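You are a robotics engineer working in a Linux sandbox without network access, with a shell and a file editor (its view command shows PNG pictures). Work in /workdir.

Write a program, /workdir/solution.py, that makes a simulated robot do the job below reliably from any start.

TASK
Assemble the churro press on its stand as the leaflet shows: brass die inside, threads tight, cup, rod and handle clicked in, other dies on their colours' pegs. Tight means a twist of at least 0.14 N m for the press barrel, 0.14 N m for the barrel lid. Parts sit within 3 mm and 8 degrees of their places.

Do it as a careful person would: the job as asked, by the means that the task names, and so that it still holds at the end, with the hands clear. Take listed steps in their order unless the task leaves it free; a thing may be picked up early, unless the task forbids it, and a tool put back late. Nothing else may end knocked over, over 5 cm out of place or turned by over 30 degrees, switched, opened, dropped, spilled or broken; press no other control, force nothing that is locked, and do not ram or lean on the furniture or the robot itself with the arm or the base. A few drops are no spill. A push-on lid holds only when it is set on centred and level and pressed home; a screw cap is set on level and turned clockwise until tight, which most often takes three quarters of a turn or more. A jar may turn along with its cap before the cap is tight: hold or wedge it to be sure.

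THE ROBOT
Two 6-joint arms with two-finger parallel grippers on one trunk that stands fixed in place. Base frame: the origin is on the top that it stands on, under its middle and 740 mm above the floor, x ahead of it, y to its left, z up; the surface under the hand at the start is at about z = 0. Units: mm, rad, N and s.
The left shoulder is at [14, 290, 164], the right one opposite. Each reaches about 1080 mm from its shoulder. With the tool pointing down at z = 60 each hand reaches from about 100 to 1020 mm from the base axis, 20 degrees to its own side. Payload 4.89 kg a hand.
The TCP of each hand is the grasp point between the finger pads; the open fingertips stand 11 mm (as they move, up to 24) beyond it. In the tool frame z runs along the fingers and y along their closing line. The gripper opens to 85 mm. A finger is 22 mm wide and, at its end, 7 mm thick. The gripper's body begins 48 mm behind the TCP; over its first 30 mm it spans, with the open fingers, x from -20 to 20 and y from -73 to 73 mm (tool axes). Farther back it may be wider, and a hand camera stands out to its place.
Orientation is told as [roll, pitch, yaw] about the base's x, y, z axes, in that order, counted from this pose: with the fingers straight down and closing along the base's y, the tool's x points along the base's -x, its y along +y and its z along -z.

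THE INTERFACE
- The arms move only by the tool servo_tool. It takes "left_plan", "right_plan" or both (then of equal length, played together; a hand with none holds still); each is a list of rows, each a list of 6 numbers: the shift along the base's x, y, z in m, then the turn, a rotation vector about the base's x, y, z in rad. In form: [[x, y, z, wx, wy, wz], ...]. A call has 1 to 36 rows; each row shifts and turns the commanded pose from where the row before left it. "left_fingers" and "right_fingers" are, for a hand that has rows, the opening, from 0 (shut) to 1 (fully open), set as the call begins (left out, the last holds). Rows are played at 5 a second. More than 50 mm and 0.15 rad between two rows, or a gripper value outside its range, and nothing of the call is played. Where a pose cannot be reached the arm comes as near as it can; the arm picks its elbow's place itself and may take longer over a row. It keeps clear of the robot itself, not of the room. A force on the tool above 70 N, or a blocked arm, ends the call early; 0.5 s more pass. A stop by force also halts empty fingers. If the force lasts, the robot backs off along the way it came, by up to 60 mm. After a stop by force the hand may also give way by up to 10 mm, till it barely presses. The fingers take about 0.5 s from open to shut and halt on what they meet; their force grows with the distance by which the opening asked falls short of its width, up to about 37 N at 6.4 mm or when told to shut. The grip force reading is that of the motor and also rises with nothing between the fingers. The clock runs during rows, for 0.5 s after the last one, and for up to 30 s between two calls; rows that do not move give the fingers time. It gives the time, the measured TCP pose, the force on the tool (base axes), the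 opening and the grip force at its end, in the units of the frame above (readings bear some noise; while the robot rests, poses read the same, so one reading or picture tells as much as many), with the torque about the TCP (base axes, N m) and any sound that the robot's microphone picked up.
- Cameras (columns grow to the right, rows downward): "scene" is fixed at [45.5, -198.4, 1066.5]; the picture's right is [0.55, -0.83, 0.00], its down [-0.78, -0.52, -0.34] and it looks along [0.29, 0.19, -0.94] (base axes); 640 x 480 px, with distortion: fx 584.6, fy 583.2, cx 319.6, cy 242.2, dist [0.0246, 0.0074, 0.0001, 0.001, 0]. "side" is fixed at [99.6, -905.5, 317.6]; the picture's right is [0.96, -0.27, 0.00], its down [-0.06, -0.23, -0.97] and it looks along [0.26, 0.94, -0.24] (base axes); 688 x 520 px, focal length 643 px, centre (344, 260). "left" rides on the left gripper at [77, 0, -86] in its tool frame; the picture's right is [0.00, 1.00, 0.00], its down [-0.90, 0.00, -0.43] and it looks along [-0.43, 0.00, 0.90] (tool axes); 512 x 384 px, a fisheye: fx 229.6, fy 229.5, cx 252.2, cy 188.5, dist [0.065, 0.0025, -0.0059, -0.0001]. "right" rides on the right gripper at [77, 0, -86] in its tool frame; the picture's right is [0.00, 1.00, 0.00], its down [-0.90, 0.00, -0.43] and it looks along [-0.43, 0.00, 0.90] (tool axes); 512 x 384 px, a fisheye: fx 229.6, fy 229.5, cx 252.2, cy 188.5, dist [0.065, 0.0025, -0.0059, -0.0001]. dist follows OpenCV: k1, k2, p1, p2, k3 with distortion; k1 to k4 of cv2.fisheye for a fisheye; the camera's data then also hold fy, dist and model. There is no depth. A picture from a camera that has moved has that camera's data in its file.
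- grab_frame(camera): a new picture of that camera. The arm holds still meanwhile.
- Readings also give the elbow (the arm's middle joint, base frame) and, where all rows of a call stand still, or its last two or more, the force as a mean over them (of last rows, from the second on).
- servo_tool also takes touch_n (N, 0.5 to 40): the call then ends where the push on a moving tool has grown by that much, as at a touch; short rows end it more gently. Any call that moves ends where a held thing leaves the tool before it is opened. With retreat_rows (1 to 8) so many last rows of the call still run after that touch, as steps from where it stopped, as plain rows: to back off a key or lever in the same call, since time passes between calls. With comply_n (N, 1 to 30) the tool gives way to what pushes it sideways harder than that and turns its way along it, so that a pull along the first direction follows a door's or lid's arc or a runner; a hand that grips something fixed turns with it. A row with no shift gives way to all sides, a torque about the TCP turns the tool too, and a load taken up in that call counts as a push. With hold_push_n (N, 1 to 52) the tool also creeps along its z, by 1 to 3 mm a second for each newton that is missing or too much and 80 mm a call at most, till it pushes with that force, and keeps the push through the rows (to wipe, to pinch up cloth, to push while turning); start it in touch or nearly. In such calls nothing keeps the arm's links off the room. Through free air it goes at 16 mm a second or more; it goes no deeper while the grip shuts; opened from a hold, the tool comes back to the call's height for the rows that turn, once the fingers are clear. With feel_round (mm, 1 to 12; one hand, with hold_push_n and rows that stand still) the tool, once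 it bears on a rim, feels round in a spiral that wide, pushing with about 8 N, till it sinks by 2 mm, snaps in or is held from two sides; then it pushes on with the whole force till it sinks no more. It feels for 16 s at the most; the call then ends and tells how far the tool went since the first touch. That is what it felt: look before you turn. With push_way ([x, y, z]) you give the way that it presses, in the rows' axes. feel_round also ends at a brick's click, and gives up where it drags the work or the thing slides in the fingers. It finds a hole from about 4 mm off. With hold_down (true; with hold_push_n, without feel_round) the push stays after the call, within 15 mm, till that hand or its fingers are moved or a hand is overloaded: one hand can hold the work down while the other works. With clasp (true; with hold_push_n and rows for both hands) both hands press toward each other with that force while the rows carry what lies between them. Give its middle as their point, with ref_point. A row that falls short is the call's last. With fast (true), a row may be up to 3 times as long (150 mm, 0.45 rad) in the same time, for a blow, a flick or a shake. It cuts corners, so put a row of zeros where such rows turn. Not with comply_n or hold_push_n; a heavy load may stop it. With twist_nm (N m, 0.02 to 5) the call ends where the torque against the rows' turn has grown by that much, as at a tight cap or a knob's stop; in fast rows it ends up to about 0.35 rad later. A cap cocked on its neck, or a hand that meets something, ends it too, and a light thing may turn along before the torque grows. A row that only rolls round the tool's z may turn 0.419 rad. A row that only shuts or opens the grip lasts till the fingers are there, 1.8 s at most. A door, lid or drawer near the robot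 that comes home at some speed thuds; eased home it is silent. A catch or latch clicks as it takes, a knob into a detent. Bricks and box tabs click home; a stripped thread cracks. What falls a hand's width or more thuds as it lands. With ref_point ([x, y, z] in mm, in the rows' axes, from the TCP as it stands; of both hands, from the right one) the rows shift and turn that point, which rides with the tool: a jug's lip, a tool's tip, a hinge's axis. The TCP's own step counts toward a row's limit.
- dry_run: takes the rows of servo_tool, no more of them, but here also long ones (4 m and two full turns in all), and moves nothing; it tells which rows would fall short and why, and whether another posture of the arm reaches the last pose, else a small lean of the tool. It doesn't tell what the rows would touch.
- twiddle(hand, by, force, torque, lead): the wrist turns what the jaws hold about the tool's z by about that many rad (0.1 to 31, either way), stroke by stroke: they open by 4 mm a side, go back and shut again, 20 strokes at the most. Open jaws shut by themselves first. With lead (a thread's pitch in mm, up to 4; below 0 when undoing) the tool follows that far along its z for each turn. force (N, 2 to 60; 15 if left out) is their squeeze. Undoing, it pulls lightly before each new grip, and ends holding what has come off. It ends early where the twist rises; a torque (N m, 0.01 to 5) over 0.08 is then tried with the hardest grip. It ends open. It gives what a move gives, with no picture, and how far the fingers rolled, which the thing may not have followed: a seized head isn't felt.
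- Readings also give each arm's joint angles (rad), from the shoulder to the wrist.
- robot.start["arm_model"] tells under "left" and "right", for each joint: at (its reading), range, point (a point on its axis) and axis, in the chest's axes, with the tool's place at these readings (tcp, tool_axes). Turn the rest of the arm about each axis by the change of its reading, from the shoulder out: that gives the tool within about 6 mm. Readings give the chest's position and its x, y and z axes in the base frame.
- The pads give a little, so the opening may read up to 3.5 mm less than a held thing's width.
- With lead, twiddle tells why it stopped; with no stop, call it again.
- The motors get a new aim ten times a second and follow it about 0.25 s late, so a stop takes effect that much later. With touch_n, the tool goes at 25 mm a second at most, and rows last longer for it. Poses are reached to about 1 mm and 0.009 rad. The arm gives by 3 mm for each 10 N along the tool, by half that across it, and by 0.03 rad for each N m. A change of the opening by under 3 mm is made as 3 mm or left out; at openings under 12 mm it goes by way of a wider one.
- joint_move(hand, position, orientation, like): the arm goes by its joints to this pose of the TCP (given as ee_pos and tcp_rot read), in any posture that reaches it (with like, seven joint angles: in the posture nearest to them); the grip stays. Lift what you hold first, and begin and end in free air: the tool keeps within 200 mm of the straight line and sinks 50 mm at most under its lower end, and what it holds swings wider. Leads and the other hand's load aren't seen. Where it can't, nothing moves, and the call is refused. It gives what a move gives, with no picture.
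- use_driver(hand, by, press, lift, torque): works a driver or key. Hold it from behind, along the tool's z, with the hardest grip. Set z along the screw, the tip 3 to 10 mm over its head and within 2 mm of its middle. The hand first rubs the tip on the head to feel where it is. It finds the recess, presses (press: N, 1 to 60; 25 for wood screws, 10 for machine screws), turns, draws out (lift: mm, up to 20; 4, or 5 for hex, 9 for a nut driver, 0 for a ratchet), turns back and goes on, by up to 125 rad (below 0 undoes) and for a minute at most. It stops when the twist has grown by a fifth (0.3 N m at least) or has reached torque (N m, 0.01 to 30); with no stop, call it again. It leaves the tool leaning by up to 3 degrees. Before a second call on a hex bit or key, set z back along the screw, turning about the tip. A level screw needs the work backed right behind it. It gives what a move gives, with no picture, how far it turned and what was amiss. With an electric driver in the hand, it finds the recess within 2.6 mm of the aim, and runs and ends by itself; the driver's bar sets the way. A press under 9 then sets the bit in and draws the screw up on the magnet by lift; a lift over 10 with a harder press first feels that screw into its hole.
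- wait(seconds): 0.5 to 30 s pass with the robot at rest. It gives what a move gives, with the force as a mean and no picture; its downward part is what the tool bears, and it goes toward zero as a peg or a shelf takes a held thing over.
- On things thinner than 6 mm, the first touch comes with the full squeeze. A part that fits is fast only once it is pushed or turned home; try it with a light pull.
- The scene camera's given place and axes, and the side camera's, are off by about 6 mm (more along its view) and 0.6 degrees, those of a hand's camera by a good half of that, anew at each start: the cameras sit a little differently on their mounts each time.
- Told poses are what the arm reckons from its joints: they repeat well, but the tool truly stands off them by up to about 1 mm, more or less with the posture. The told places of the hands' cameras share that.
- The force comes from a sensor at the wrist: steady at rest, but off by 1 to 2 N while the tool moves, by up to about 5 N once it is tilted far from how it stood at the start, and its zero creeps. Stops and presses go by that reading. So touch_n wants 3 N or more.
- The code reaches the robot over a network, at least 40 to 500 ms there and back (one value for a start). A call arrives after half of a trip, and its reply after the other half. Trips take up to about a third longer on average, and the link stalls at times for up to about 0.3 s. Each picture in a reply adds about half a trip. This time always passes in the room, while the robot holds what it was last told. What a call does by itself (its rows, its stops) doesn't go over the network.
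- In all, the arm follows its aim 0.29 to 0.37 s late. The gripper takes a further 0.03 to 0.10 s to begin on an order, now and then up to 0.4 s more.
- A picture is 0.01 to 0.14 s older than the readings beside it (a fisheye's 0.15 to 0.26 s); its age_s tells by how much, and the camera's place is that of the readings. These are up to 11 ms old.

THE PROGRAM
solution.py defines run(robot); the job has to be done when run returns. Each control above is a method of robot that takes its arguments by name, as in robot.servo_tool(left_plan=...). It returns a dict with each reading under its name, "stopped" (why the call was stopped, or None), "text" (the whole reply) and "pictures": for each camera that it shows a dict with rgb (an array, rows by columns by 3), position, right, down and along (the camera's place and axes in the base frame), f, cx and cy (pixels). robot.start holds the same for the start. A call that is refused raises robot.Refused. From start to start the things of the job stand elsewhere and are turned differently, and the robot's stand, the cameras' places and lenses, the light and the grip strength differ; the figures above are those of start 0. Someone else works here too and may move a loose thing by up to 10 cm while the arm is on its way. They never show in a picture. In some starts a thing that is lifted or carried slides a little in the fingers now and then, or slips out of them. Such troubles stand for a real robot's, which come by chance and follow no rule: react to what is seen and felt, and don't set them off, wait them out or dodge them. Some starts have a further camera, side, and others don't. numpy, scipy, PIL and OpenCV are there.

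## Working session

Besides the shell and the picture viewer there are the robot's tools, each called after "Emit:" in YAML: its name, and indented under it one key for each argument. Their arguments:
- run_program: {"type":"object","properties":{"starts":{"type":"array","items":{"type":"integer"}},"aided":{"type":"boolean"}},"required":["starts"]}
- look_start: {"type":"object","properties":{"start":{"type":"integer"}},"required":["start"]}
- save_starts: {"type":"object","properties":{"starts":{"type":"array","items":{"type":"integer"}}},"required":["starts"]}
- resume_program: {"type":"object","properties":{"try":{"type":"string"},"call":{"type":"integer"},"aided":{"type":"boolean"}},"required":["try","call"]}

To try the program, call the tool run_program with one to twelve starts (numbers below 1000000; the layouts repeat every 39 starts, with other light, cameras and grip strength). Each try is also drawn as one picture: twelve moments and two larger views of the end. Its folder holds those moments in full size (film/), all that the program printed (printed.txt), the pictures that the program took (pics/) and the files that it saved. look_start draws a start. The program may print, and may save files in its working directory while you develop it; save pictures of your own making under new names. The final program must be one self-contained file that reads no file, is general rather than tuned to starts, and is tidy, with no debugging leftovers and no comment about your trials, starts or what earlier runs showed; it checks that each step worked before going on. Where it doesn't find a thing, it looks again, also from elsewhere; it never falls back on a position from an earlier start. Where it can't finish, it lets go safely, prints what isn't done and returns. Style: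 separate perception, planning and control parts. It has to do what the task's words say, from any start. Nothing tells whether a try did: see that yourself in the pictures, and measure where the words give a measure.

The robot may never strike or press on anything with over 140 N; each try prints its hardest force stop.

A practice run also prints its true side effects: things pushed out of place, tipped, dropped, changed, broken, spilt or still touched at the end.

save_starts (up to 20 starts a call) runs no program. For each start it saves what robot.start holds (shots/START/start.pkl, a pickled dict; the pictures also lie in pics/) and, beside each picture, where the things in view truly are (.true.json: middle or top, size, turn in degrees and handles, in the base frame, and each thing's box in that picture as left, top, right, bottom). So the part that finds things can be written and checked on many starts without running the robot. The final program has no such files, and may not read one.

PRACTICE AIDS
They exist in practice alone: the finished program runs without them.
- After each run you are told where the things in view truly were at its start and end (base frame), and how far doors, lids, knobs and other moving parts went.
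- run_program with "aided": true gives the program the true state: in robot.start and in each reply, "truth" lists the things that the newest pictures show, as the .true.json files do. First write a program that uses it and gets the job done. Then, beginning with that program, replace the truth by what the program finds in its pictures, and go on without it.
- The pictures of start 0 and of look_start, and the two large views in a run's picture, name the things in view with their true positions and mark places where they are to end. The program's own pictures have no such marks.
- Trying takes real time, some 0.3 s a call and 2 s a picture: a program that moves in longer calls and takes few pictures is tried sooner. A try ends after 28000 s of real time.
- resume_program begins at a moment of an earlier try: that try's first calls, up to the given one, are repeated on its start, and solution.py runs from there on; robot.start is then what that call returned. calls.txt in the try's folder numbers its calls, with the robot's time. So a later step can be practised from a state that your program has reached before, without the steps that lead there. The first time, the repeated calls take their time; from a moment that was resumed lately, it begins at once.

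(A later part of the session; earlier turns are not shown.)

```bash
cd /workdir; cat src/e_*.py
```

```text
# ============================================================================
# Planning
# ============================================================================

FAR = 30.0            # gaps are not told apart beyond this
LEAST_GAP = 1.2       # between the fingers and anything that they are not to touch
GROUND_COMFORT = 3.5  # fingertips need come no nearer to what a part stands on
ROUTE_GAP = 16.0      # kept while travelling
EXIT_GAP = 5.0        # kept on the way out of a narrow place
FLOOR = 70.0          # the hand and its load travel higher than this
APPROACH = 60.0       # length of the straight way to a grasp
HOVER = 14.0          # of a part over the press, before it is lowered


def gaps(points, radii, bodies):
    """For each set of balls its least distance from the table and from each body."""
    radii = np.broadcast_to(radii, points.shape[:-1])
    columns = [np.minimum((points[..., 2] - radii).min(axis=-1), FAR)]
    reach = radii[..., None] + FAR
    for shape, frame in bodies:
        local = apply(invert(frame), points)
        near = np.all(np.abs(local - (shape.low + shape.high) / 2) < (shape.high - shape.low) / 2 + reach, axis=-1)
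        gap = np.full(near.shape, FAR)
        gap[near] = shape.distance(local[near]) - radii[near]
        columns.append(np.minimum(gap.min(axis=-1), FAR))
    return np.stack(columns, axis=-1)


def crowding(gap, comfort, least=LEAST_GAP):
    """A cost that grows as gaps fall under comfort, and is infinite under least."""
    return np.where(gap.min(axis=-1) < least, np.inf, (np.maximum(1 - gap / comfort, 0) ** 2).sum(axis=-1))


class Posture:
    """The elbow-up posture of an arm for a stack of tool poses."""

    UPPER_ARM, FOREARM, WRIST, HAND, OFFSET, ROLL_LIMIT = 425.0, 392.0, 100.0, 242.0, 134.0, 2.95

    def __init__(self, base, tools):
        along = tools[..., :3, 2]
        self.base, self.tools = base, tools
        self.hub = tools[..., :3, 3] - self.HAND * along
        inward = -np.sign(base[1]) * self.OFFSET
        flat = self.hub - base
        span = np.hypot(flat[..., 0], flat[..., 1])
        swivel = np.arctan2(flat[..., 1], flat[..., 0]) - np.arcsin(np.clip(inward / span, -1, 1))
        out = np.stack([np.cos(swivel), np.sin(swivel), 0 * swivel], axis=-1)
        across = np.cross(Z, out)
        self.link = unit(np.cross(along, across))
        self.sideways = inward * across
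        self.knuckle = self.hub - self.WRIST * self.link - self.sideways
        forward, up = ((self.knuckle - base) * out).sum(axis=-1), self.knuckle[..., 2] - base[2]
        stretch = (forward ** 2 + up ** 2 - self.UPPER_ARM ** 2 - self.FOREARM ** 2) / (2 * self.UPPER_ARM * self.FOREARM)
        bend = np.arccos(np.clip(stretch, -1, 1))
        lift = np.arctan2(forward, up) - np.arctan2(self.FOREARM * np.sin(bend), self.UPPER_ARM + self.FOREARM * np.cos(bend))
        self.elbow = base + self.UPPER_ARM * (np.sin(lift)[..., None] * out + np.cos(lift)[..., None] * Z)
        camera = tools[..., :3, 0]
        self.roll = np.arctan2((np.cross(self.link, camera) * along).sum(axis=-1), -(self.link * camera).sum(axis=-1))
        # Each margin is 0 at the edge of what the arm can do, and 1 where it is at ease.
        self.ease = np.min([(span - 200) / 80, (forward - 90) / 80, (2.76 - bend) / 0.2, (bend - 0.35) / 0.6,
                            (0.93 - np.abs((along * across).sum(axis=-1))) / 0.2, (self.link * out).sum(axis=-1) / 0.2,
                            (self.ROLL_LIMIT - np.abs(self.roll)) / 0.25], axis=0)

    def wrist_spheres(self):
        centres = [self.knuckle + self.sideways * t for t in (-0.1, 0.45, 1)]
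        centres += [self.knuckle + (self.elbow - self.knuckle) * t for t in (0.2, 0.4, 0.6)]
        return np.stack(centres, axis=-2), np.array([60, 52, 60, 50, 50, 50.0])

    def shoulder_spheres(self):
        foot = np.broadcast_to(self.base, self.hub.shape)
        centres = [foot - Z * 110, foot, foot + self.sideways * 0.55]
        centres += [foot + self.sideways + (self.elbow - foot) * t for t in np.linspace(0, 1, 8)]
        return np.stack(centres, axis=-2), np.array([85, 75, 68, 72, 62, 55, 55, 55, 55, 60, 65.0])

    def spheres(self, opening, load=np.zeros((0, 3))):
        """The balls of hand, wrist and forearm, and the points of a load given in the tool frame."""
        hand, hand_radii = hand_spheres(opening)
        wrist, wrist_radii = self.wrist_spheres()
        centres = np.concatenate([apply(self.tools, np.vstack([load, hand])), wrist], axis=-2)
        return centres, np.concatenate([np.zeros(len(load)), hand_radii, wrist_radii])

    def strain(self):
        """A cost for postures near the arm's limits or near its own shoulder; infinite beyond them."""
        hand = apply(self.tools, [(0, 0, 0), (0, 0, -75), (82, 0, -98), (0, 0, -160), (0, 0, -245)])
        shoulder, radii = self.shoulder_spheres()
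        apart = np.linalg.norm(hand[..., None, :] - shoulder[..., None, :, :], axis=-1) - radii
        ease = np.minimum(self.ease, ((apart.min(axis=-1) - (45, 65, 36, 45, 55)).min(axis=-1) - 15) / 40)
        return np.where(ease > 0, np.maximum(1 - ease, 0) ** 2, np.inf)


def lean(tools):
    """The angle of the fingers from straight down."""
    return np.arccos(np.clip(-tools[..., 2, 2], -1, 1))


def line(base, start, goal):
    """Tool poses on a straight line, with the wrist rolling the way that its limits allow."""
    ends = Posture(base, np.stack([start, goal]))
    tilt = turn_vector(swing(start[:3, 2], goal[:3, 2]))
    size = max(norm(goal[:3, 3] - start[:3, 3]) / 10, (norm(tilt) + abs(ends.roll[1] - ends.roll[0])) / 0.06)
    share = np.linspace(0, 1, int(size) + 2)[:, None]
    tools = pose(start[:3, 3] + share * (goal[:3, 3] - start[:3, 3]),
                 Rotation.from_rotvec(share * tilt).as_matrix() @ start[:3, :3])
    roll = ends.roll[0] + share * (ends.roll[1] - ends.roll[0])
    return tools @ pose(rotation=Rotation.from_rotvec((Posture(base, tools).roll[:, None] - roll) * Z).as_matrix())


class Router:
    """Finds free ways between two tool poses.

    A long way leaves each end by an exit, and crosses in the open between the two.
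    Near an end the gaps may be about as narrow as they are there.
    """

    def __init__(self, base, start, goal, opening, load, bodies):
        self.base, self.opening, self.load, self.bodies = base, opening, load, bodies
        self.ends, self.care, self.random = np.stack([start, goal]), 1.0, np.random.default_rng(0)
        end_gaps, end_ease, _ = self.survey(self.ends)
        self.narrow = np.minimum(end_gaps - 1, np.maximum(end_gaps / 2, EXIT_GAP))
        self.least_ease = min(end_ease.min(), 0) - 0.3

    def survey(self, tools):
        """The gaps, the ease and the height over the table at each pose."""
        posture = Posture(self.base, tools)
        centres, radii = posture.spheres(self.opening, self.load)
        return gaps(centres, radii, self.bodies), posture.ease, (centres[..., 2] - radii).min(axis=-1)

    def legs(self, corners):
        return [line(self.base, a, b) for a, b in zip(corners, corners[1:]) if not np.allclose(a, b)]

    def is_free(self, *corners):
        tools = np.concatenate([corners, *self.legs(corners)])
        gap, ease, _ = self.survey(tools)
        away = np.linalg.norm((tools[:, None] - self.ends) * (100, 100, 100, 1), axis=(2, 3))
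        wanted = (self.narrow + 0.08 * self.care ** 2 * away[..., None]).min(axis=1)
        return np.all(gap >= np.minimum(wanted, self.care * ROUTE_GAP)) and ease.min() > self.least_ease

    def extend(self, ways, way, corner):
        """Adds to the ways (length, height, corners) one that goes on from way to corner, if that is free."""
        length, _, corners = way
        free = self.is_free(corners[-1], corner)
        if free:
            shift, angle = difference(corners[-1], corner)
            ways.append((length + shift + 100 * angle, self.survey(corner[None])[2][0], [*corners, corner]))
        return free

    def exits(self, end):
        """The ways up from an end, straight or first back along the fingers."""
        ways = [(0.0, self.survey(end[None])[2][0], [end])]
        for back in (60, 130) if lean(end) > 0.1 else ():
            self.extend(ways, ways[0], backed(end, back))
        for way in list(ways):
            for rise in np.arange(45, 430 - way[2][-1][2, 3], 45):
                if not self.extend(ways, way, shifted(way[2][-1], Z * rise)):
                    break
        return ways

    def branch(self, ways):
        way = ways[self.random.integers(len(ways))]
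        last, step = way[2][-1], self.random.normal(0, 70, 3)
        step[2] = abs(step[2]) if last[2, 3] < 380 else -abs(step[2]) / 2
        size = self.random.uniform(0.3, 1)
        self.extend(ways, way, pose(last[:3, 3] + size * step, turn(self.random.normal(0, 0.25 * size, 3)) @ last[:3, :3]))

    def routes(self):
        """Lists of straight legs from start to goal: plain ones first, then winding and narrower ones."""
        start, goal = self.ends
        if norm(goal[:2, 3] - start[:2, 3]) < 100 and self.is_free(start, goal):
            yield self.legs(self.ends)
        trees, cruise = [self.exits(start), self.exits(goal)], FLOOR if len(self.load) else 2 * FLOOR
        for self.care in (1.0, 1.0, 1.0, 0.8, 0.6, 0.5, 0.4):
            gates = [[(length + 1.5 * max(cruise - height, 0), corners) for length, height, corners in tree if height > FLOOR]
                     for tree in trees]
            pairs = [(a + b + norm(out[-1] - back[-1]), out, back) for (a, out), (b, back) in itertools.product(*gates)]
            pairs.sort(key=lambda pair: pair[0])
            for _, out, back in pairs[:30] + pairs[30::max(len(pairs) // 50, 1)]:
                if self.is_free(out[-1], back[-1]):
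                    yield self.legs([*out, *back[::-1]])
            for tree in trees * 40:
                self.branch(tree)


def turns(count):
    return np.stack([spin(2 * np.pi * k / count) for k in range(count)])


def standing_cost(arm, steps, bodies, comfort, least=LEAST_GAP):
    """The cost, for each candidate, of having the hand at all the (tools, opening) steps."""
    base, bodies = arm.base, [*bodies, arm.other.body(arm.other.home)]
    comfort = np.array([GROUND_COMFORT] + [GROUND_COMFORT if shape in (BOARD, STAND) else comfort for shape, _ in bodies])
    cost = (lean(steps[0][0]) / 0.5) ** 2
    cost += (np.linalg.norm(steps[0][0][:, :2, 3] - base[:2], axis=1) / 800) ** 6
    cost += (np.maximum(-np.sign(base[1]) * steps[0][0][:, 1, 3], 0) / 300) ** 4
    for tools, opening in steps:
        cost += Posture(base, tools).strain() / len(steps)
    for tools, opening in steps:
        alive = np.isfinite(cost)
        if alive.any():
            gap = gaps(*Posture(base, tools[alive]).spheres(opening), bodies)
            cost[alive] += 3 * crowding(gap, comfort, least) / len(steps)
    return cost


def stands_free(scene, arm, tool):
    return np.isfinite(standing_cost(arm, [(tool[None], FULL_OPENING)], scene.obstacles(), FAR, ROUTE_GAP)[0])


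def backed(tools, distance):
    return tools @ pose((0, 0, -distance))


class Grasp:
    """A way to hold a part: the tool's pose in the part's frame, and the width held."""

    def __init__(self, tool, width, cost=0.0):
        self.tool, self.width, self.cost = tool, width, cost
        self.approach_opening = min(width + 16, FULL_OPENING)
        self.release_opening = width + 9

    def load(self, part):
        """The part's outline in the tool frame."""
        return apply(invert(self.tool), part.skin)

    def pick_cost(self, arm, tools, bodies):
        steps = [(tools, self.width + 3), (tools, self.approach_opening), (shifted(tools, Z * 30), self.width + 3)]
        steps += [(backed(tools, share * APPROACH), self.approach_opening) for share in (0.2, 0.5, 1)]
        return standing_cost(arm, steps, bodies, comfort=10)

    def place_cost(self, arm, tools, rise, bodies, least=LEAST_GAP):
        steps = [(tools, self.width)] + [(backed(tools, back), self.release_opening) for back in (0, 30, APPROACH)]
        steps += [(shifted(tools, Z * share * rise), self.width) for share in (0.3, 0.65, 1)]
        steps += [(backed(shifted(tools, Z * rise), back), self.width) for back in (30, APPROACH)]
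        return standing_cost(arm, steps, bodies, 10, least)


def grasps(part):
    """All grasps that close across one of the part's bands, along its y."""
    found = []
    for width, bottom, top in part.bands:
        wall = np.arange(bottom + 0.25, top, 0.5)[:, None] * Z
        tip, (centres, radii) = tip_reach(width), hand_spheres(width + 3)
        long = top - bottom > 40
        anchors = np.linspace(bottom + 20, top - 12, 6) if long else (top - 3, (top + bottom) / 2)
        depths = (-3, 1.5, 12, 20) if long else (1.5, 4, 6.5, 9, 12)
        for pitch, anchor, depth in itertools.product(np.radians(np.arange(-180, 180, 10)), anchors,
                                                      (12, 20) if long and width > 20 else depths):
            tool = pose(Z * anchor, tool_rotation(0, pitch)) @ pose(Z * (depth - tip))
            local = apply(invert(tool), wall)
            touching = (np.abs(local[:, 0]) < 9.5) & (local[:, 2] < tip) & (local[:, 2] > tip - 36)
            if touching.sum() >= 10 and (part.shape.distance(apply(tool, centres)) - radii).min() > LEAST_GAP:
                contact = touching.sum() / min(len(wall), 44)
                off_centre = abs(local[touching, 0].mean()) / 9
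                found.append(Grasp(tool, width, 5 * max(1 - contact, 0) ** 2 + off_centre ** 2))
    return found


class Goal:
    """Where a part is to be set down, from how high above, and how many turns of it are alike."""

    def __init__(self, frame, rise, order=0, is_seat=False):
        self.frame, self.rise, self.order, self.is_seat = frame, rise, order, is_seat


def seat_goal(scene, part):
    frame = scene.stand @ pose((*part.seat[:2], part.rest))
    return Goal(frame, part.entry + HOVER - part.rest, part.order, is_seat=True)


def plan_picks(scene, arms, part, goal):
    """The cheapest (arm, grasp) pairs that take a loose part to its goal, best first."""
    start = scene.loose[part]
    count = goal.order * int(np.ceil(24 / goal.order)) if goal.order else 24
    spins = turns(count)
    usable = np.abs(spins[:, 0, 1]) < 1e-6 if part.oblong else np.ones(count, bool)
    around_start, around_goal = scene.obstacles(), scene.obstacles(without=part)
    sag = max(np.hypot(*start[:2, 2]), np.hypot(*goal.frame[:2, 2]))

    def fixed_cost(grasp):
        return grasp.cost + sag * ((apply(grasp.tool, Z * 10)[2] - part.shape.middle[2]) / 40) ** 2

    def bound(grasp):
        leans = np.array([lean(frame @ spins @ grasp.tool).min() for frame in (start, goal.frame)])
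        return fixed_cost(grasp) + ((leans / 0.5) ** 2).sum() if leans.max() < 1.15 else np.inf

    options = []
    for least, grasp in sorted(((bound(g), g) for g in grasps(part)), key=lambda pair: pair[0]):
        if not np.isfinite(least) or (len(options) >= 12 and least > min(o[0] for o in options)):
            break
        held = spins @ grasp.tool
        for arm in arms:
            placing = grasp.place_cost(arm, goal.frame @ held, goal.rise, around_goal)
            alike = goal.order or count
            placing = np.tile(placing.reshape(alike, -1).min(axis=0), alike)
            chosen = np.flatnonzero(usable & np.isfinite(placing))
            if len(chosen):
                picks = start @ held[chosen]
                cost = fixed_cost(grasp) + placing[chosen] + grasp.pick_cost(arm, picks, around_start)
                cost += arm.travel_cost(picks)
                options += [(c, arm, Grasp(held[k], grasp.width)) for c, k in zip(cost, chosen) if np.isfinite(c)]
    return [option[1:] for option in sorted(options, key=lambda option: option[0])]


def can_carry(scene, arm, part, grasp, goal):
    """Is there a way for the part, once it is lifted in this grasp, to its goal?"""
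    lifted, bodies = shifted(scene.loose[part] @ grasp.tool, Z * 30), [*scene.obstacles(without=part), arm.other.body(arm.other.home)]
    overs = [shifted(frame @ grasp.tool, Z * goal.rise) for frame in plan_places(scene, arm, grasp, goal, part)[:2]]
    routers = (Router(arm.base, lifted, over, grasp.width, grasp.load(part), bodies) for over in overs)
    return any(next(router.routes(), None) is not None for router in routers)


def plan_places(scene, arm, grasp, goal, part):
    """The poses of the held part at its goal that the hand can give it, best first."""
    frames = goal.frame @ turns(goal.order or 24)
    tools = frames @ grasp.tool
    cost = grasp.place_cost(arm, tools, goal.rise, scene.obstacles(without=part), LEAST_GAP / 4) + arm.travel_cost(tools)
    return [frames[k] for k in np.argsort(cost) if np.isfinite(cost[k])]


def free_spots(scene, part, near):
    """Level places on the table or a board with room all round, best first."""
    spots = grid(400, 20) + (340, 0, 0)
    spots = spots[np.abs(spots[:, 0] - 340) < 150]
    radius = norm(part.shape.high - part.shape.low) / 2
    rim = spots[:, None] + radius * np.array([heading(angle) for angle in np.arange(0, 6.28, 0.4)])
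    spots[:, 2] = scene.ground(spots)
    bodies = [*scene.solids(without=part), *scene.clutter, *scene.holders, (scene.beyond, pose())]
    room = np.min([shape.distance(apply(invert(frame), spots + 10 * Z)) for shape, frame in bodies], axis=0) - radius
    merit = np.minimum(room, 70) - 0.06 * np.linalg.norm(spots - near, axis=1) - 0.15 * np.abs(spots[:, 0] - 380)
    merit[(room < 10) | (np.ptp(scene.ground(rim), axis=1) > 0)] = -np.inf
    chosen = []
    for k in np.argsort(-merit)[:np.isfinite(merit).sum()]:
        if all(norm(spots[k] - other) > 90 for other in chosen):
            chosen.append(spots[k])
    return chosen


def resting_goals(scene, part, near, spots=3):
    """Goals for putting a part down in the meantime: upright ones first, then lying ones."""
    lying = [turn(Z * yaw) @ turn(X * np.pi / 2) for yaw in np.arange(0, 6.28, np.pi / 4)]
    for ways in ([np.eye(3)] if part is not ROD else [], lying):
        for spot, way in itertools.product(free_spots(scene, part, near)[:spots], ways):
            frame = pose(spot, way) @ pose(-part.shape.middle)
            frame = shifted(frame, Z * (spot[2] - apply(frame, part.skin)[:, 2].min()))
            yield Goal(frame, 25, 2 if part.oblong and way[2, 2] < 0.5 else 0)


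def plan_fetch(scene, arms, part):
    """A goal and the picks for it: the part's seat, or else a rest from which it gets there."""
    seat, start = seat_goal(scene, part), scene.loose[part]
    picks = plan_picks(scene, arms, part, seat)
    if picks or not plan_picks(scene, arms, part, Goal(start, 25)):
        return seat, picks
    trial = copy.copy(scene)
    for goal in resting_goals(scene, part, start[:3, 3]):
        trial.loose = {**scene.loose, part: goal.frame}
        picks = plan_picks(scene, arms, part, goal)
        if picks and plan_picks(trial, arms, part, seat):
            return goal, picks
    return seat, []


def plan_screwing(scene, arms, part):
    """For each arm that can: (stroke, arm, tool), the angle of a stroke and the pose at which it begins."""
    width, bottom, top = part.bands[0]
    height = part.seat[2] + max(top - 26, bottom + 3) + tip_reach(width)
    tool, options = scene.stand @ pose(Z * height, TOOL_DOWN), []
    for arm in arms:
        rolls = np.arange(2.7, -2.71, -0.1)
        tools = np.stack([tool @ spin(Posture(arm.base, tool).roll - roll) for roll in rolls])
        steps = [(tools, width), (tools, width + 10), (backed(tools, APPROACH), width + 10)]
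        cost = standing_cost(arm, steps, scene.obstacles(without=part), comfort=10, least=4)
        runs, count = ndimage.label(np.isfinite(cost))
        if count:
            run = np.flatnonzero(runs == np.bincount(runs[runs > 0]).argmax())
            options.append((0.1 * (len(run) - 1), cost[run].mean(), arm, shifted(tools[run[0]], Z * (part.rest - part.seat[2]))))
    return [(stroke, arm, tool) for stroke, cost, arm, tool in sorted(options, key=lambda o: o[1] - o[0]) if stroke > 0.5]


def plan_pressing(scene, arms, point, opening):
    """The (arm, tool) pairs that set the fingertips straight down on a point, best first."""
    tools = pose(point + Z * tip_reach(opening), TOOL_DOWN) @ turns(24)
    options = []
    for arm in arms:
        cost = standing_cost(arm, [(backed(tools, 3), opening)], scene.obstacles(), comfort=10) + arm.travel_cost(tools)
        options += [(c, arm, tool) for c, tool in zip(cost, tools) if np.isfinite(c)]
    return [option[1:] for option in sorted(options, key=lambda option: option[0])]


def search_pattern(count, pitch=2.0):
    """Level offsets in the tool's x and y, nearest first; the fingers leave more doubt along x."""
    spots = np.array([(i + j % 2 / 2, j * np.sqrt(0.75)) for i in range(-6, 7) for j in range(-5, 6)]) * pitch
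    return spots[np.argsort(np.hypot(spots[:, 0] / 1.4, spots[:, 1]), kind="stable")][1:count + 1]


def plan_views(scene, arm, thing, shape, frame, earlier):
    """Tool poses that show a thing well, and from another side than the earlier views; best first."""
    target = apply(frame, shape.middle)
    distance = 75 + 0.3 * norm(shape.high - shape.low)
    choices = list(itertools.product(np.radians(np.arange(0, 360, 22.5)), (0.5, 0.25, 0, -0.25), (0, 45, 100)))
    tools = np.stack([pose(target, tool_rotation(yaw, pitch)) @ pose((-15, 0, -distance - extra))
                      for yaw, pitch, extra in choices])
    cost = standing_cost(arm, [(tools, FULL_OPENING)], scene.obstacles(), comfort=FAR, least=ROUTE_GAP)
    cost += np.array([extra / 50 for _, _, extra in choices]) + arm.travel_cost(tools)
    eyes = apply(tools, CAMERA_PLACE[None])[:, 0]
    for view in earlier:
        apart = np.arccos(np.clip(unit(eyes - target) @ unit(view.eye - target), -1, 1))
        cost += 6 * np.maximum(1 - apart / 0.8, 0) ** 2
    sight = target + np.linspace(0.08, 0.9, 20)[:, None] * (eyes - target)[:, None]
    cost += 3 * (gaps(sight, 0.0, scene.solids(without=thing))[:, 1:].min(axis=1) < 12)
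    return [tools[k] for k in np.argsort(cost) if np.isfinite(cost[k])]
```

```bash
cd /workdir; cat src/f_*.py src/g_*.py
```

```text
# ============================================================================
# Control
# ============================================================================

STILL = [0.0] * 6
AXIAL_STIFFNESS, LATERAL_STIFFNESS = 3.3, 6.7   # N/mm


class Trouble(Exception):
    """A step went wrong; looking again and trying anew may mend it."""


class Link:
    """The robot's newest readings, and how many joints were heard to click in and not to come out again."""

    def __init__(self, robot):
        self.robot, self.readings, self.clicks = robot, dict(robot.start), 0

    def call(self, control, **arguments):
        try:
            reply = getattr(self.robot, control)(**arguments)
        except self.robot.Refused as refusal:
            raise Trouble(f"{control} was refused: {refusal}") from refusal
        self.readings.update(reply)
        heard = str(reply.get("heard"))
        self.clicks += heard.count("snap") + heard.count("click") - heard.count("pop")
        return reply


def row_between(start, goal):
    return [*((goal[:3, 3] - start[:3, 3]) / 1000).tolist(), *turn_vector(goal[:3, :3] @ start[:3, :3].T).tolist()]


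def rows_along(tools, pace, turn_pace=0.13):
    """Rows of servo_tool through the poses, at pace mm or turn_pace rad a row."""
    rotations = Rotation.from_matrix(tools[:, :3, :3])
    effort = np.maximum(np.linalg.norm(np.diff(tools[:, :3, 3], axis=0), axis=1) / pace,
                        (rotations[1:] * rotations[:-1].inv()).magnitude() / turn_pace)
    clock = np.append(0, np.cumsum(effort + 1e-9))
    ticks = np.linspace(0, clock[-1], int(np.ceil(clock[-1])) + 1)
    marks = pose(np.column_stack([np.interp(ticks, clock, column) for column in tools[:, :3, 3].T]),
                 Slerp(clock, rotations)(ticks).as_matrix())
    return [row_between(a, b) for a, b in zip(marks, marks[1:])]


class Arm:
    """One arm with its gripper, wrist sensor and camera."""

    def __init__(self, link, side):
        self.link, self.side = link, side
        shoulder = link.readings["arm_model"][side]["point"][0]
        self.base = np.array(link.readings["chest position"]) + shoulder @ np.array(link.readings["chest axes"])
        self.home = pose((450, np.sign(self.base[1]) * 450, 320), tool_rotation(0, 0.3))
        self.aim, self.other = self.tool, None
        self.mount = invert(self.tool) @ told_pose(link.readings["pictures"][side])
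        self.zero = np.zeros(6)
        self.held, self.grasp, self.load_views = None, None, []

    def reading(self, name):
        return np.array(self.link.readings[f"{self.side}_{name}"], float)

    @property
    def tool(self):
        return pose(self.reading("ee_pos"), Rotation.from_euler("xyz", self.reading("tcp_rot")).as_matrix() @ TOOL_DOWN)

    @property
    def opening(self):
        return float(np.clip(self.reading("grip_width"), 0, FULL_OPENING))

    @property
    def force(self):
        return self.reading("contact_force") - self.zero[:3]

    @property
    def twist(self):
        return self.reading("wrist_torque")[2] - self.zero[5]

    @property
    def roll(self):
        return float(Posture(self.base, self.aim).roll)

    @property
    def load(self):
        """The pose of the held part."""
        return self.tool @ invert(self.grasp.tool)

    def regard(self, load):
        """Takes note that the held part truly is at this pose."""
        self.grasp = Grasp(invert(load) @ self.tool, self.grasp.width)

    @property
    def is_empty(self):
        """Have the fingers, told to shut, met each other?"""
        return self.opening < 3

    def spans(self, width):
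        return width - 5 < self.opening < width + 3

    def body(self, tool):
        posture = Posture(self.base, tool)
        balls = zip(posture.spheres(self.opening), posture.shoulder_spheres())
        return Spheres(*(np.concatenate(column) for column in balls)), pose()

    def travel_cost(self, tools):
        return (0.05 * np.abs(Posture(self.base, tools).roll - self.roll)
                + np.linalg.norm(tools[:, :3, 3] - self.aim[:3, 3], axis=1) / 2000)

    def play(self, rows, **options):
        """Plays the rows and tells why they were stopped, if they were."""
        for first in range(0, len(rows), 36):
            batch = rows[first:first + 36]
            stopped = self.link.call("servo_tool", **{f"{self.side}_plan": batch}, **options)["stopped"]
            if stopped or "hold_push_n" in options:
                self.aim = self.tool
            else:
                for row in batch:
                    self.aim = pose(self.aim[:3, 3] + 1000 * np.array(row[:3]), turn(row[3:]) @ self.aim[:3, :3])
            if stopped:
                return stopped
        return None

    def follow(self, tools, pace, rest=0):
        stopped = self.play(rows_along(np.concatenate([[self.aim], tools]), pace) + [STILL] * rest)
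        if stopped:
            raise Trouble(f"the {self.side} arm was stopped: {stopped}")

    def move(self, goal, pace=20, rest=0):
        self.follow([goal], pace, rest)

    def settle(self, goal, way):
        """Comes to goal along way; the last step makes up for what the arm fell short before."""
        for back in (4, 0):
            self.move(shifted(goal, -back * way), 12, rest=1)
            self.aim = self.tool

    def can_follow(self, tools):
        marks = [self.aim, *(tools[k] for k in np.unique(np.linspace(0, len(tools) - 1, 14).astype(int)))]
        rows = [row_between(a, b) for a, b in zip(marks, marks[1:])]
        try:
            return "fall short" not in self.link.call("dry_run", **{f"{self.side}_plan": rows})["text"]
        except Trouble:
            return False

    def travel(self, goal, bodies, then=()):
        """Goes to goal by a free way, if there is one and the poses in then can be reached from it."""
        load = self.grasp.load(self.held) if self.held else np.zeros((0, 3))
        bodies = [*bodies, self.other.body(self.other.tool)]
        for legs in itertools.islice(Router(self.base, self.aim, goal, self.opening, load, bodies).routes(), 4):
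            if self.can_follow(np.concatenate([*legs, [goal, *then]])):
                for leg in legs:
                    sinking = leg[-1][2, 3] < leg[0][2, 3] - 1 and leg is legs[-1]
                    self.follow(leg, 25 if self.held or sinking else 38, rest=2 * (leg is legs[-1]))
                return True
        return False

    def set_opening(self, opening):
        self.play([STILL] * 3, **{f"{self.side}_fingers": float(np.clip(opening / FULL_OPENING, 0, 1))})

    def tare(self):
        self.play([STILL] * 2)
        self.zero = np.append(self.reading("contact_force"), self.reading("wrist_torque"))

    def touch(self, goal, force=4.0, pace=2.5):
        """Creeps towards goal and tells whether something stopped the hand."""
        return bool(self.play(rows_along(np.stack([self.aim, goal]), pace) + [STILL], touch_n=force))

    def give_way(self, least=2.0, axes=(1, 1, 1)):
        """Yields along the given base axes till the hand is pushed by less than least."""
        for _ in range(4):
            force = self.force * axes
            if norm(force) < least:
                break
            along = self.aim[:3, 2] * (force @ self.aim[:3, 2])
            step = along / AXIAL_STIFFNESS + (force - along) / LATERAL_STIFFNESS
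            self.play([[*(np.clip(step * axes, -15, 15) / 1000).tolist(), 0.0, 0.0, 0.0], STILL, STILL])
        self.aim = self.tool

    def hop(self, spot):
        """Lifts the hand a little, and sets it down in the pose spot, at whatever height it touches."""
        up = shifted(self.aim, Z * 3.5)
        over = shifted(spot, Z * (up[2, 3] - spot[2, 3]))
        corners = [self.aim, up, over, *(shifted(over, -Z * 2.2 * step) for step in range(1, 5))]
        self.play([row_between(a, b) for a, b in zip(corners, corners[1:])] + [STILL], touch_n=3.0)

    def nestle(self):
        """Pushes down lightly and yields to all sides, so that a chamfer leads the held part in."""
        for _ in range(4):
            height = self.tool[2, 3]
            self.play([STILL] * 10, hold_push_n=6, push_way=[0, 0, -1], comply_n=1)
            if self.tool[2, 3] > height - 0.8:
                break

    def push_home(self, clicks, limit, travel):
        """Pushes down step by step till so many joints in all have clicked in."""
        start = self.tool[2, 3]
        for _ in range(30):
            if self.link.clicks >= clicks or self.force[2] > limit or start - self.tool[2, 3] > travel:
                break
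            if self.play([[0.0, 0.0, -0.0012, 0.0, 0.0, 0.0], STILL, STILL]):
                break

    def twist_about(self, point, angle, pace, twist):
        """Turns about the upright through point under a light push, and tells whether the twist stopped it."""
        steps = [pose(point) @ spin(a) @ pose(-point) @ self.aim for a in np.linspace(0, angle, int(abs(angle) / pace) + 2)]
        rows = [row_between(a, b) for a, b in zip(steps, steps[1:])]
        return bool(self.play(rows, hold_push_n=4, push_way=[0, 0, -1], twist_nm=twist))

    def tighten(self, twist):
        """Turns on in small steps till the twist is reached, and tells whether it was."""
        for _ in range(30):
            if self.twist > twist:
                return True
            if self.roll < 0.03 - Posture.ROLL_LIMIT:
                break
            self.play([[0.0, 0.0, 0.0, 0.0, 0.0, -0.0105], STILL, STILL])
        return False

    def photograph(self):
        picture = self.link.call("grab_frame", camera=self.side)["pictures"][self.side]
        return View(picture, self.mount, self.tool, self.opening)


# ============================================================================
# Looking about
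# ============================================================================

UNSEEN = [(Shape(box((-100, 800), (-700, 700), (0, 145))), pose()), (Shape(box((560, 800), (-400, 400), (0, 265))), pose())]
SURVEY_POSES = (((450, 450, 320), 0.3), ((440, 170, 300), 0.15), ((270, 130, 290), 0.45), ((330, 380, 290), 0.6))
SURVEY_SHIFTS = ((0, 0, 0), (-50, -60, 40), (60, 40, 60))
CALIBRATION_POSES = ((-1.5, 0, 190, 25), (0, -0.35, 190, -10), (0, 0, 190, 25), (1.5, 0.35, 180, 50))


class Watcher:
    """Takes the hand cameras to where they see a thing, and keeps the scene up to date."""

    def __init__(self, arms, scene):
        self.arms, self.scene, self.first_views = arms, scene, []

    def obstacles(self):
        return self.scene.obstacles() + (UNSEEN if self.scene.beyond is None else [])

    def park(self, arm):
        if norm(arm.aim[:3, 3] - arm.home[:3, 3]) > 5 and not arm.travel(arm.home, self.obstacles()):
            arm.move(shifted(arm.aim, Z * np.clip(400 - arm.aim[2, 3], 0, 80)))
            if not arm.travel(arm.home, self.obstacles()):
                raise Trouble(f"the {arm.side} arm finds no way back")

    def go(self, arm, tool, then=()):
        """Takes the arm to a pose, with the other one out of the way, and tells whether it could."""
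        self.park(arm.other)
        return arm.travel(tool, self.obstacles(), then)

    def overview(self, shift=(0, 0, 0)):
        """Views of the whole table, by arm."""
        views = {arm: [] for arm in self.arms}
        for arm in self.arms:
            self.park(arm)
            arm.set_opening(FULL_OPENING)
            for position, pitch in SURVEY_POSES:
                position = np.add(position, shift) * (1, np.sign(arm.base[1]), 1)
                if self.go(arm, pose(position, tool_rotation(0, pitch))):
                    views[arm].append(arm.photograph())
        return views

    def survey(self):
        """Finds the stand, calibrates the cameras on it, and then finds everything else."""
        scene = self.scene
        for arm in self.arms:
            arm.move(shifted(arm.aim, Z * max(340 - arm.aim[2, 3], 0)), 30)
        for shift in SURVEY_SHIFTS:
            own = self.overview(shift)
            views = sum(own.values(), [])
            scene.stand = find_stand(views, scene)
            if scene.stand is not None:
                break
        else:
            raise Trouble("the stand is not to be seen")
        find_furnishings(views, scene)
        find_parts(views, scene, PARTS)
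        for arm in self.arms[::-1]:
            self.calibrate(arm, own[arm])
        find_furnishings(views, scene)
        find_parts(views, scene, PARTS)
        self.first_views = views

    def calibrate(self, arm, views):
        centre = self.scene.stand[:3, 3]
        for yaw, pitch, height, offset in CALIBRATION_POSES:
            yaw += bearing(centre - arm.base) / 2
            for share in (1, 0.6):
                tool = pose(centre + offset * heading(share * yaw) + height * Z, tool_rotation(share * yaw, pitch))
                if stands_free(self.scene, arm, tool) and self.go(arm, tool):
                    views = [*views, arm.photograph()]
                    break
        arm.mount, stand = calibrate(views, arm.mount, self.scene.stand)
        self.scene.stand = shifted(stand, -Z * stand[2, 3])

    def close_views(self, thing, shape, frame):
        """Two views of a thing from different sides, if possible by the nearer arm."""
        views = []
        for arm in sorted(self.arms, key=lambda arm: norm(arm.base - frame[:3, 3])):
            for _ in range(2 - len(views)):
                for tool in plan_views(self.scene, arm, thing, shape, frame, views)[:5]:
                    self.park(arm.other)
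                    if arm.opening < FULL_OPENING - 3:
                        arm.set_opening(FULL_OPENING)
                    if self.go(arm, tool):
                        views.append(arm.photograph())
                        break
        return views

    def missed(self, views, middle):
        """The loose parts near middle that the views show to be gone from their places."""
        gone = []
        for part, frame in self.scene.loose.items():
            obstacles = nearby(self.scene.solids(without=part), frame[:3, 3])
            showing = [view for view in views if view.sees(apply(frame, part.core), obstacles).mean() > 0.8]
            if showing and norm(frame[:3, 3] - middle) < 160:
                if edge_agreement(showing, part.shape, frame, obstacles, grid(3, 1)).max() < 0.2:
                    gone.append(part)
        return gone

    def locate(self, part):
        """Brings the pose of a loose part up to date: by close views, and by a search where it has gone."""
        scene, searches = self.scene, 0
        for _ in range(7):
            if part not in scene.loose:
                if searches == len(SURVEY_SHIFTS):
                    break
                self.search(SURVEY_SHIFTS[searches])
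                searches += 1
            frame = scene.loose.get(part, scene.fallen.get(part))
            if frame is not None and self.inspect(part, frame):
                return
            if searches and part not in scene.loose:
                scene.tumbled.add(part)
        raise Trouble("it is not to be seen")

    def inspect(self, part, frame):
        """Looks closely for a part around a pose, and tells whether it is right there."""
        scene, middle = self.scene, apply(frame, part.shape.middle)
        others = {other: place for other, place in scene.loose.items() if other is not part}
        views = self.close_views(part, part.shape, frame)
        if views:
            find_parts(views, scene, {part, *self.missed(views, middle)}, centre=middle, half=(170, 170))
            scene.loose = {**others, **scene.loose}
        if not views or part not in scene.loose:
            self.doubt(part, frame)
        return part in scene.loose and norm(apply(scene.loose[part], part.shape.middle) - middle) < 25

    def doubt(self, part, frame):
        """Forgets where a part was thought to be, so that it is searched for anew."""
        self.scene.loose.pop(part, None)
        self.scene.doubted[part].append(frame[:3, 3])

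    def search(self, shift=(0, 0, 0)):
        """Looks over the whole table for the stand and the parts that are not mounted."""
        scene, known = self.scene, dict(self.scene.loose)
        views = sum(self.overview(shift).values(), [])
        for view in views:
            view.before = next((first for first in self.first_views if is_near(first.tool, view.tool, 5, 0.05)), None)
        stand = find_stand(views, scene)
        if stand is not None:
            scene.stand = stand
        find_parts(views, scene, [part for part in PARTS if part not in scene.mounted])
        scene.loose = {**known, **scene.loose}

    def confirm(self, arm, part):
        """Corrects the place of a loose part by this arm's own camera, and tells whether it is still there."""
        view, frame = arm.photograph(), self.scene.loose[part]
        obstacles = nearby(self.scene.solids(without=part), frame[:3, 3])
        fit = level_fit([view], part.shape, frame, (5, 3, 2, 1.5), obstacles, spread=(2, 2, 1e-4))
        if fit.support < 0.45 or difference(fit.pose, frame)[0] > 4:
            return False
        self.scene.loose[part] = fit.pose
        return True

    def check_hold(self, arm, view):
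        """Corrects the grasp by what the camera shows of the held part."""
        arm.regard(find_held(view, arm.held, arm.load))
        if arm.held is CUP and len(arm.load_views) < 2:
            self.check_foot(arm, view)

    def check_foot(self, arm, view):
        """Corrects the turn of the held cup, by this view and the earlier ones since it was gripped."""
        arm.load_views.append(view)
        arm.regard(arm.load @ spin(find_foot(arm.load_views, invert(arm.grasp.tool))))

    def check_press(self, arm, view):
        """Corrects the stand's pose by this arm's own camera."""
        scene = self.scene
        hiding = [(arm.held.shape, arm.load)] if arm.held else []
        fit = Fit([view], scene.press(), lambda x: shifted(scene.stand @ spin(x[3]), x[:3]), (3, 3, 3, 0.02),
                  (6, 4, 2.5, 1.5, 1.5), hiding)
        stand = fit.pose if fit.support > 0.35 else find_stand([view], scene, centre=scene.stand[:3, 3], half=(240, 240))
        if stand is None:
            self.search()
            raise Trouble("the stand is not where it was")
        scene.stand = shifted(stand, -Z * stand[2, 3])

    def is_seated(self, views, part):
        """Do the views show a mounted part at its seat?"""
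        frame = self.scene.stand @ pose(self.scene.mounted[part])
        obstacles = self.scene.solids(without=part)
        fit = level_fit(views, part.shape, frame, (4, 2.5, 1.5), obstacles, spread=(1.5, 1.5, 0.02 if part.oblong else 1e-4))
        colour = colour_agreement(views, apply(fit.pose, part.core), part.colour, obstacles)
        return fit.support + 0.3 * min(colour, 0.5) > 0.55 and difference(fit.pose, frame)[0] < 4
```

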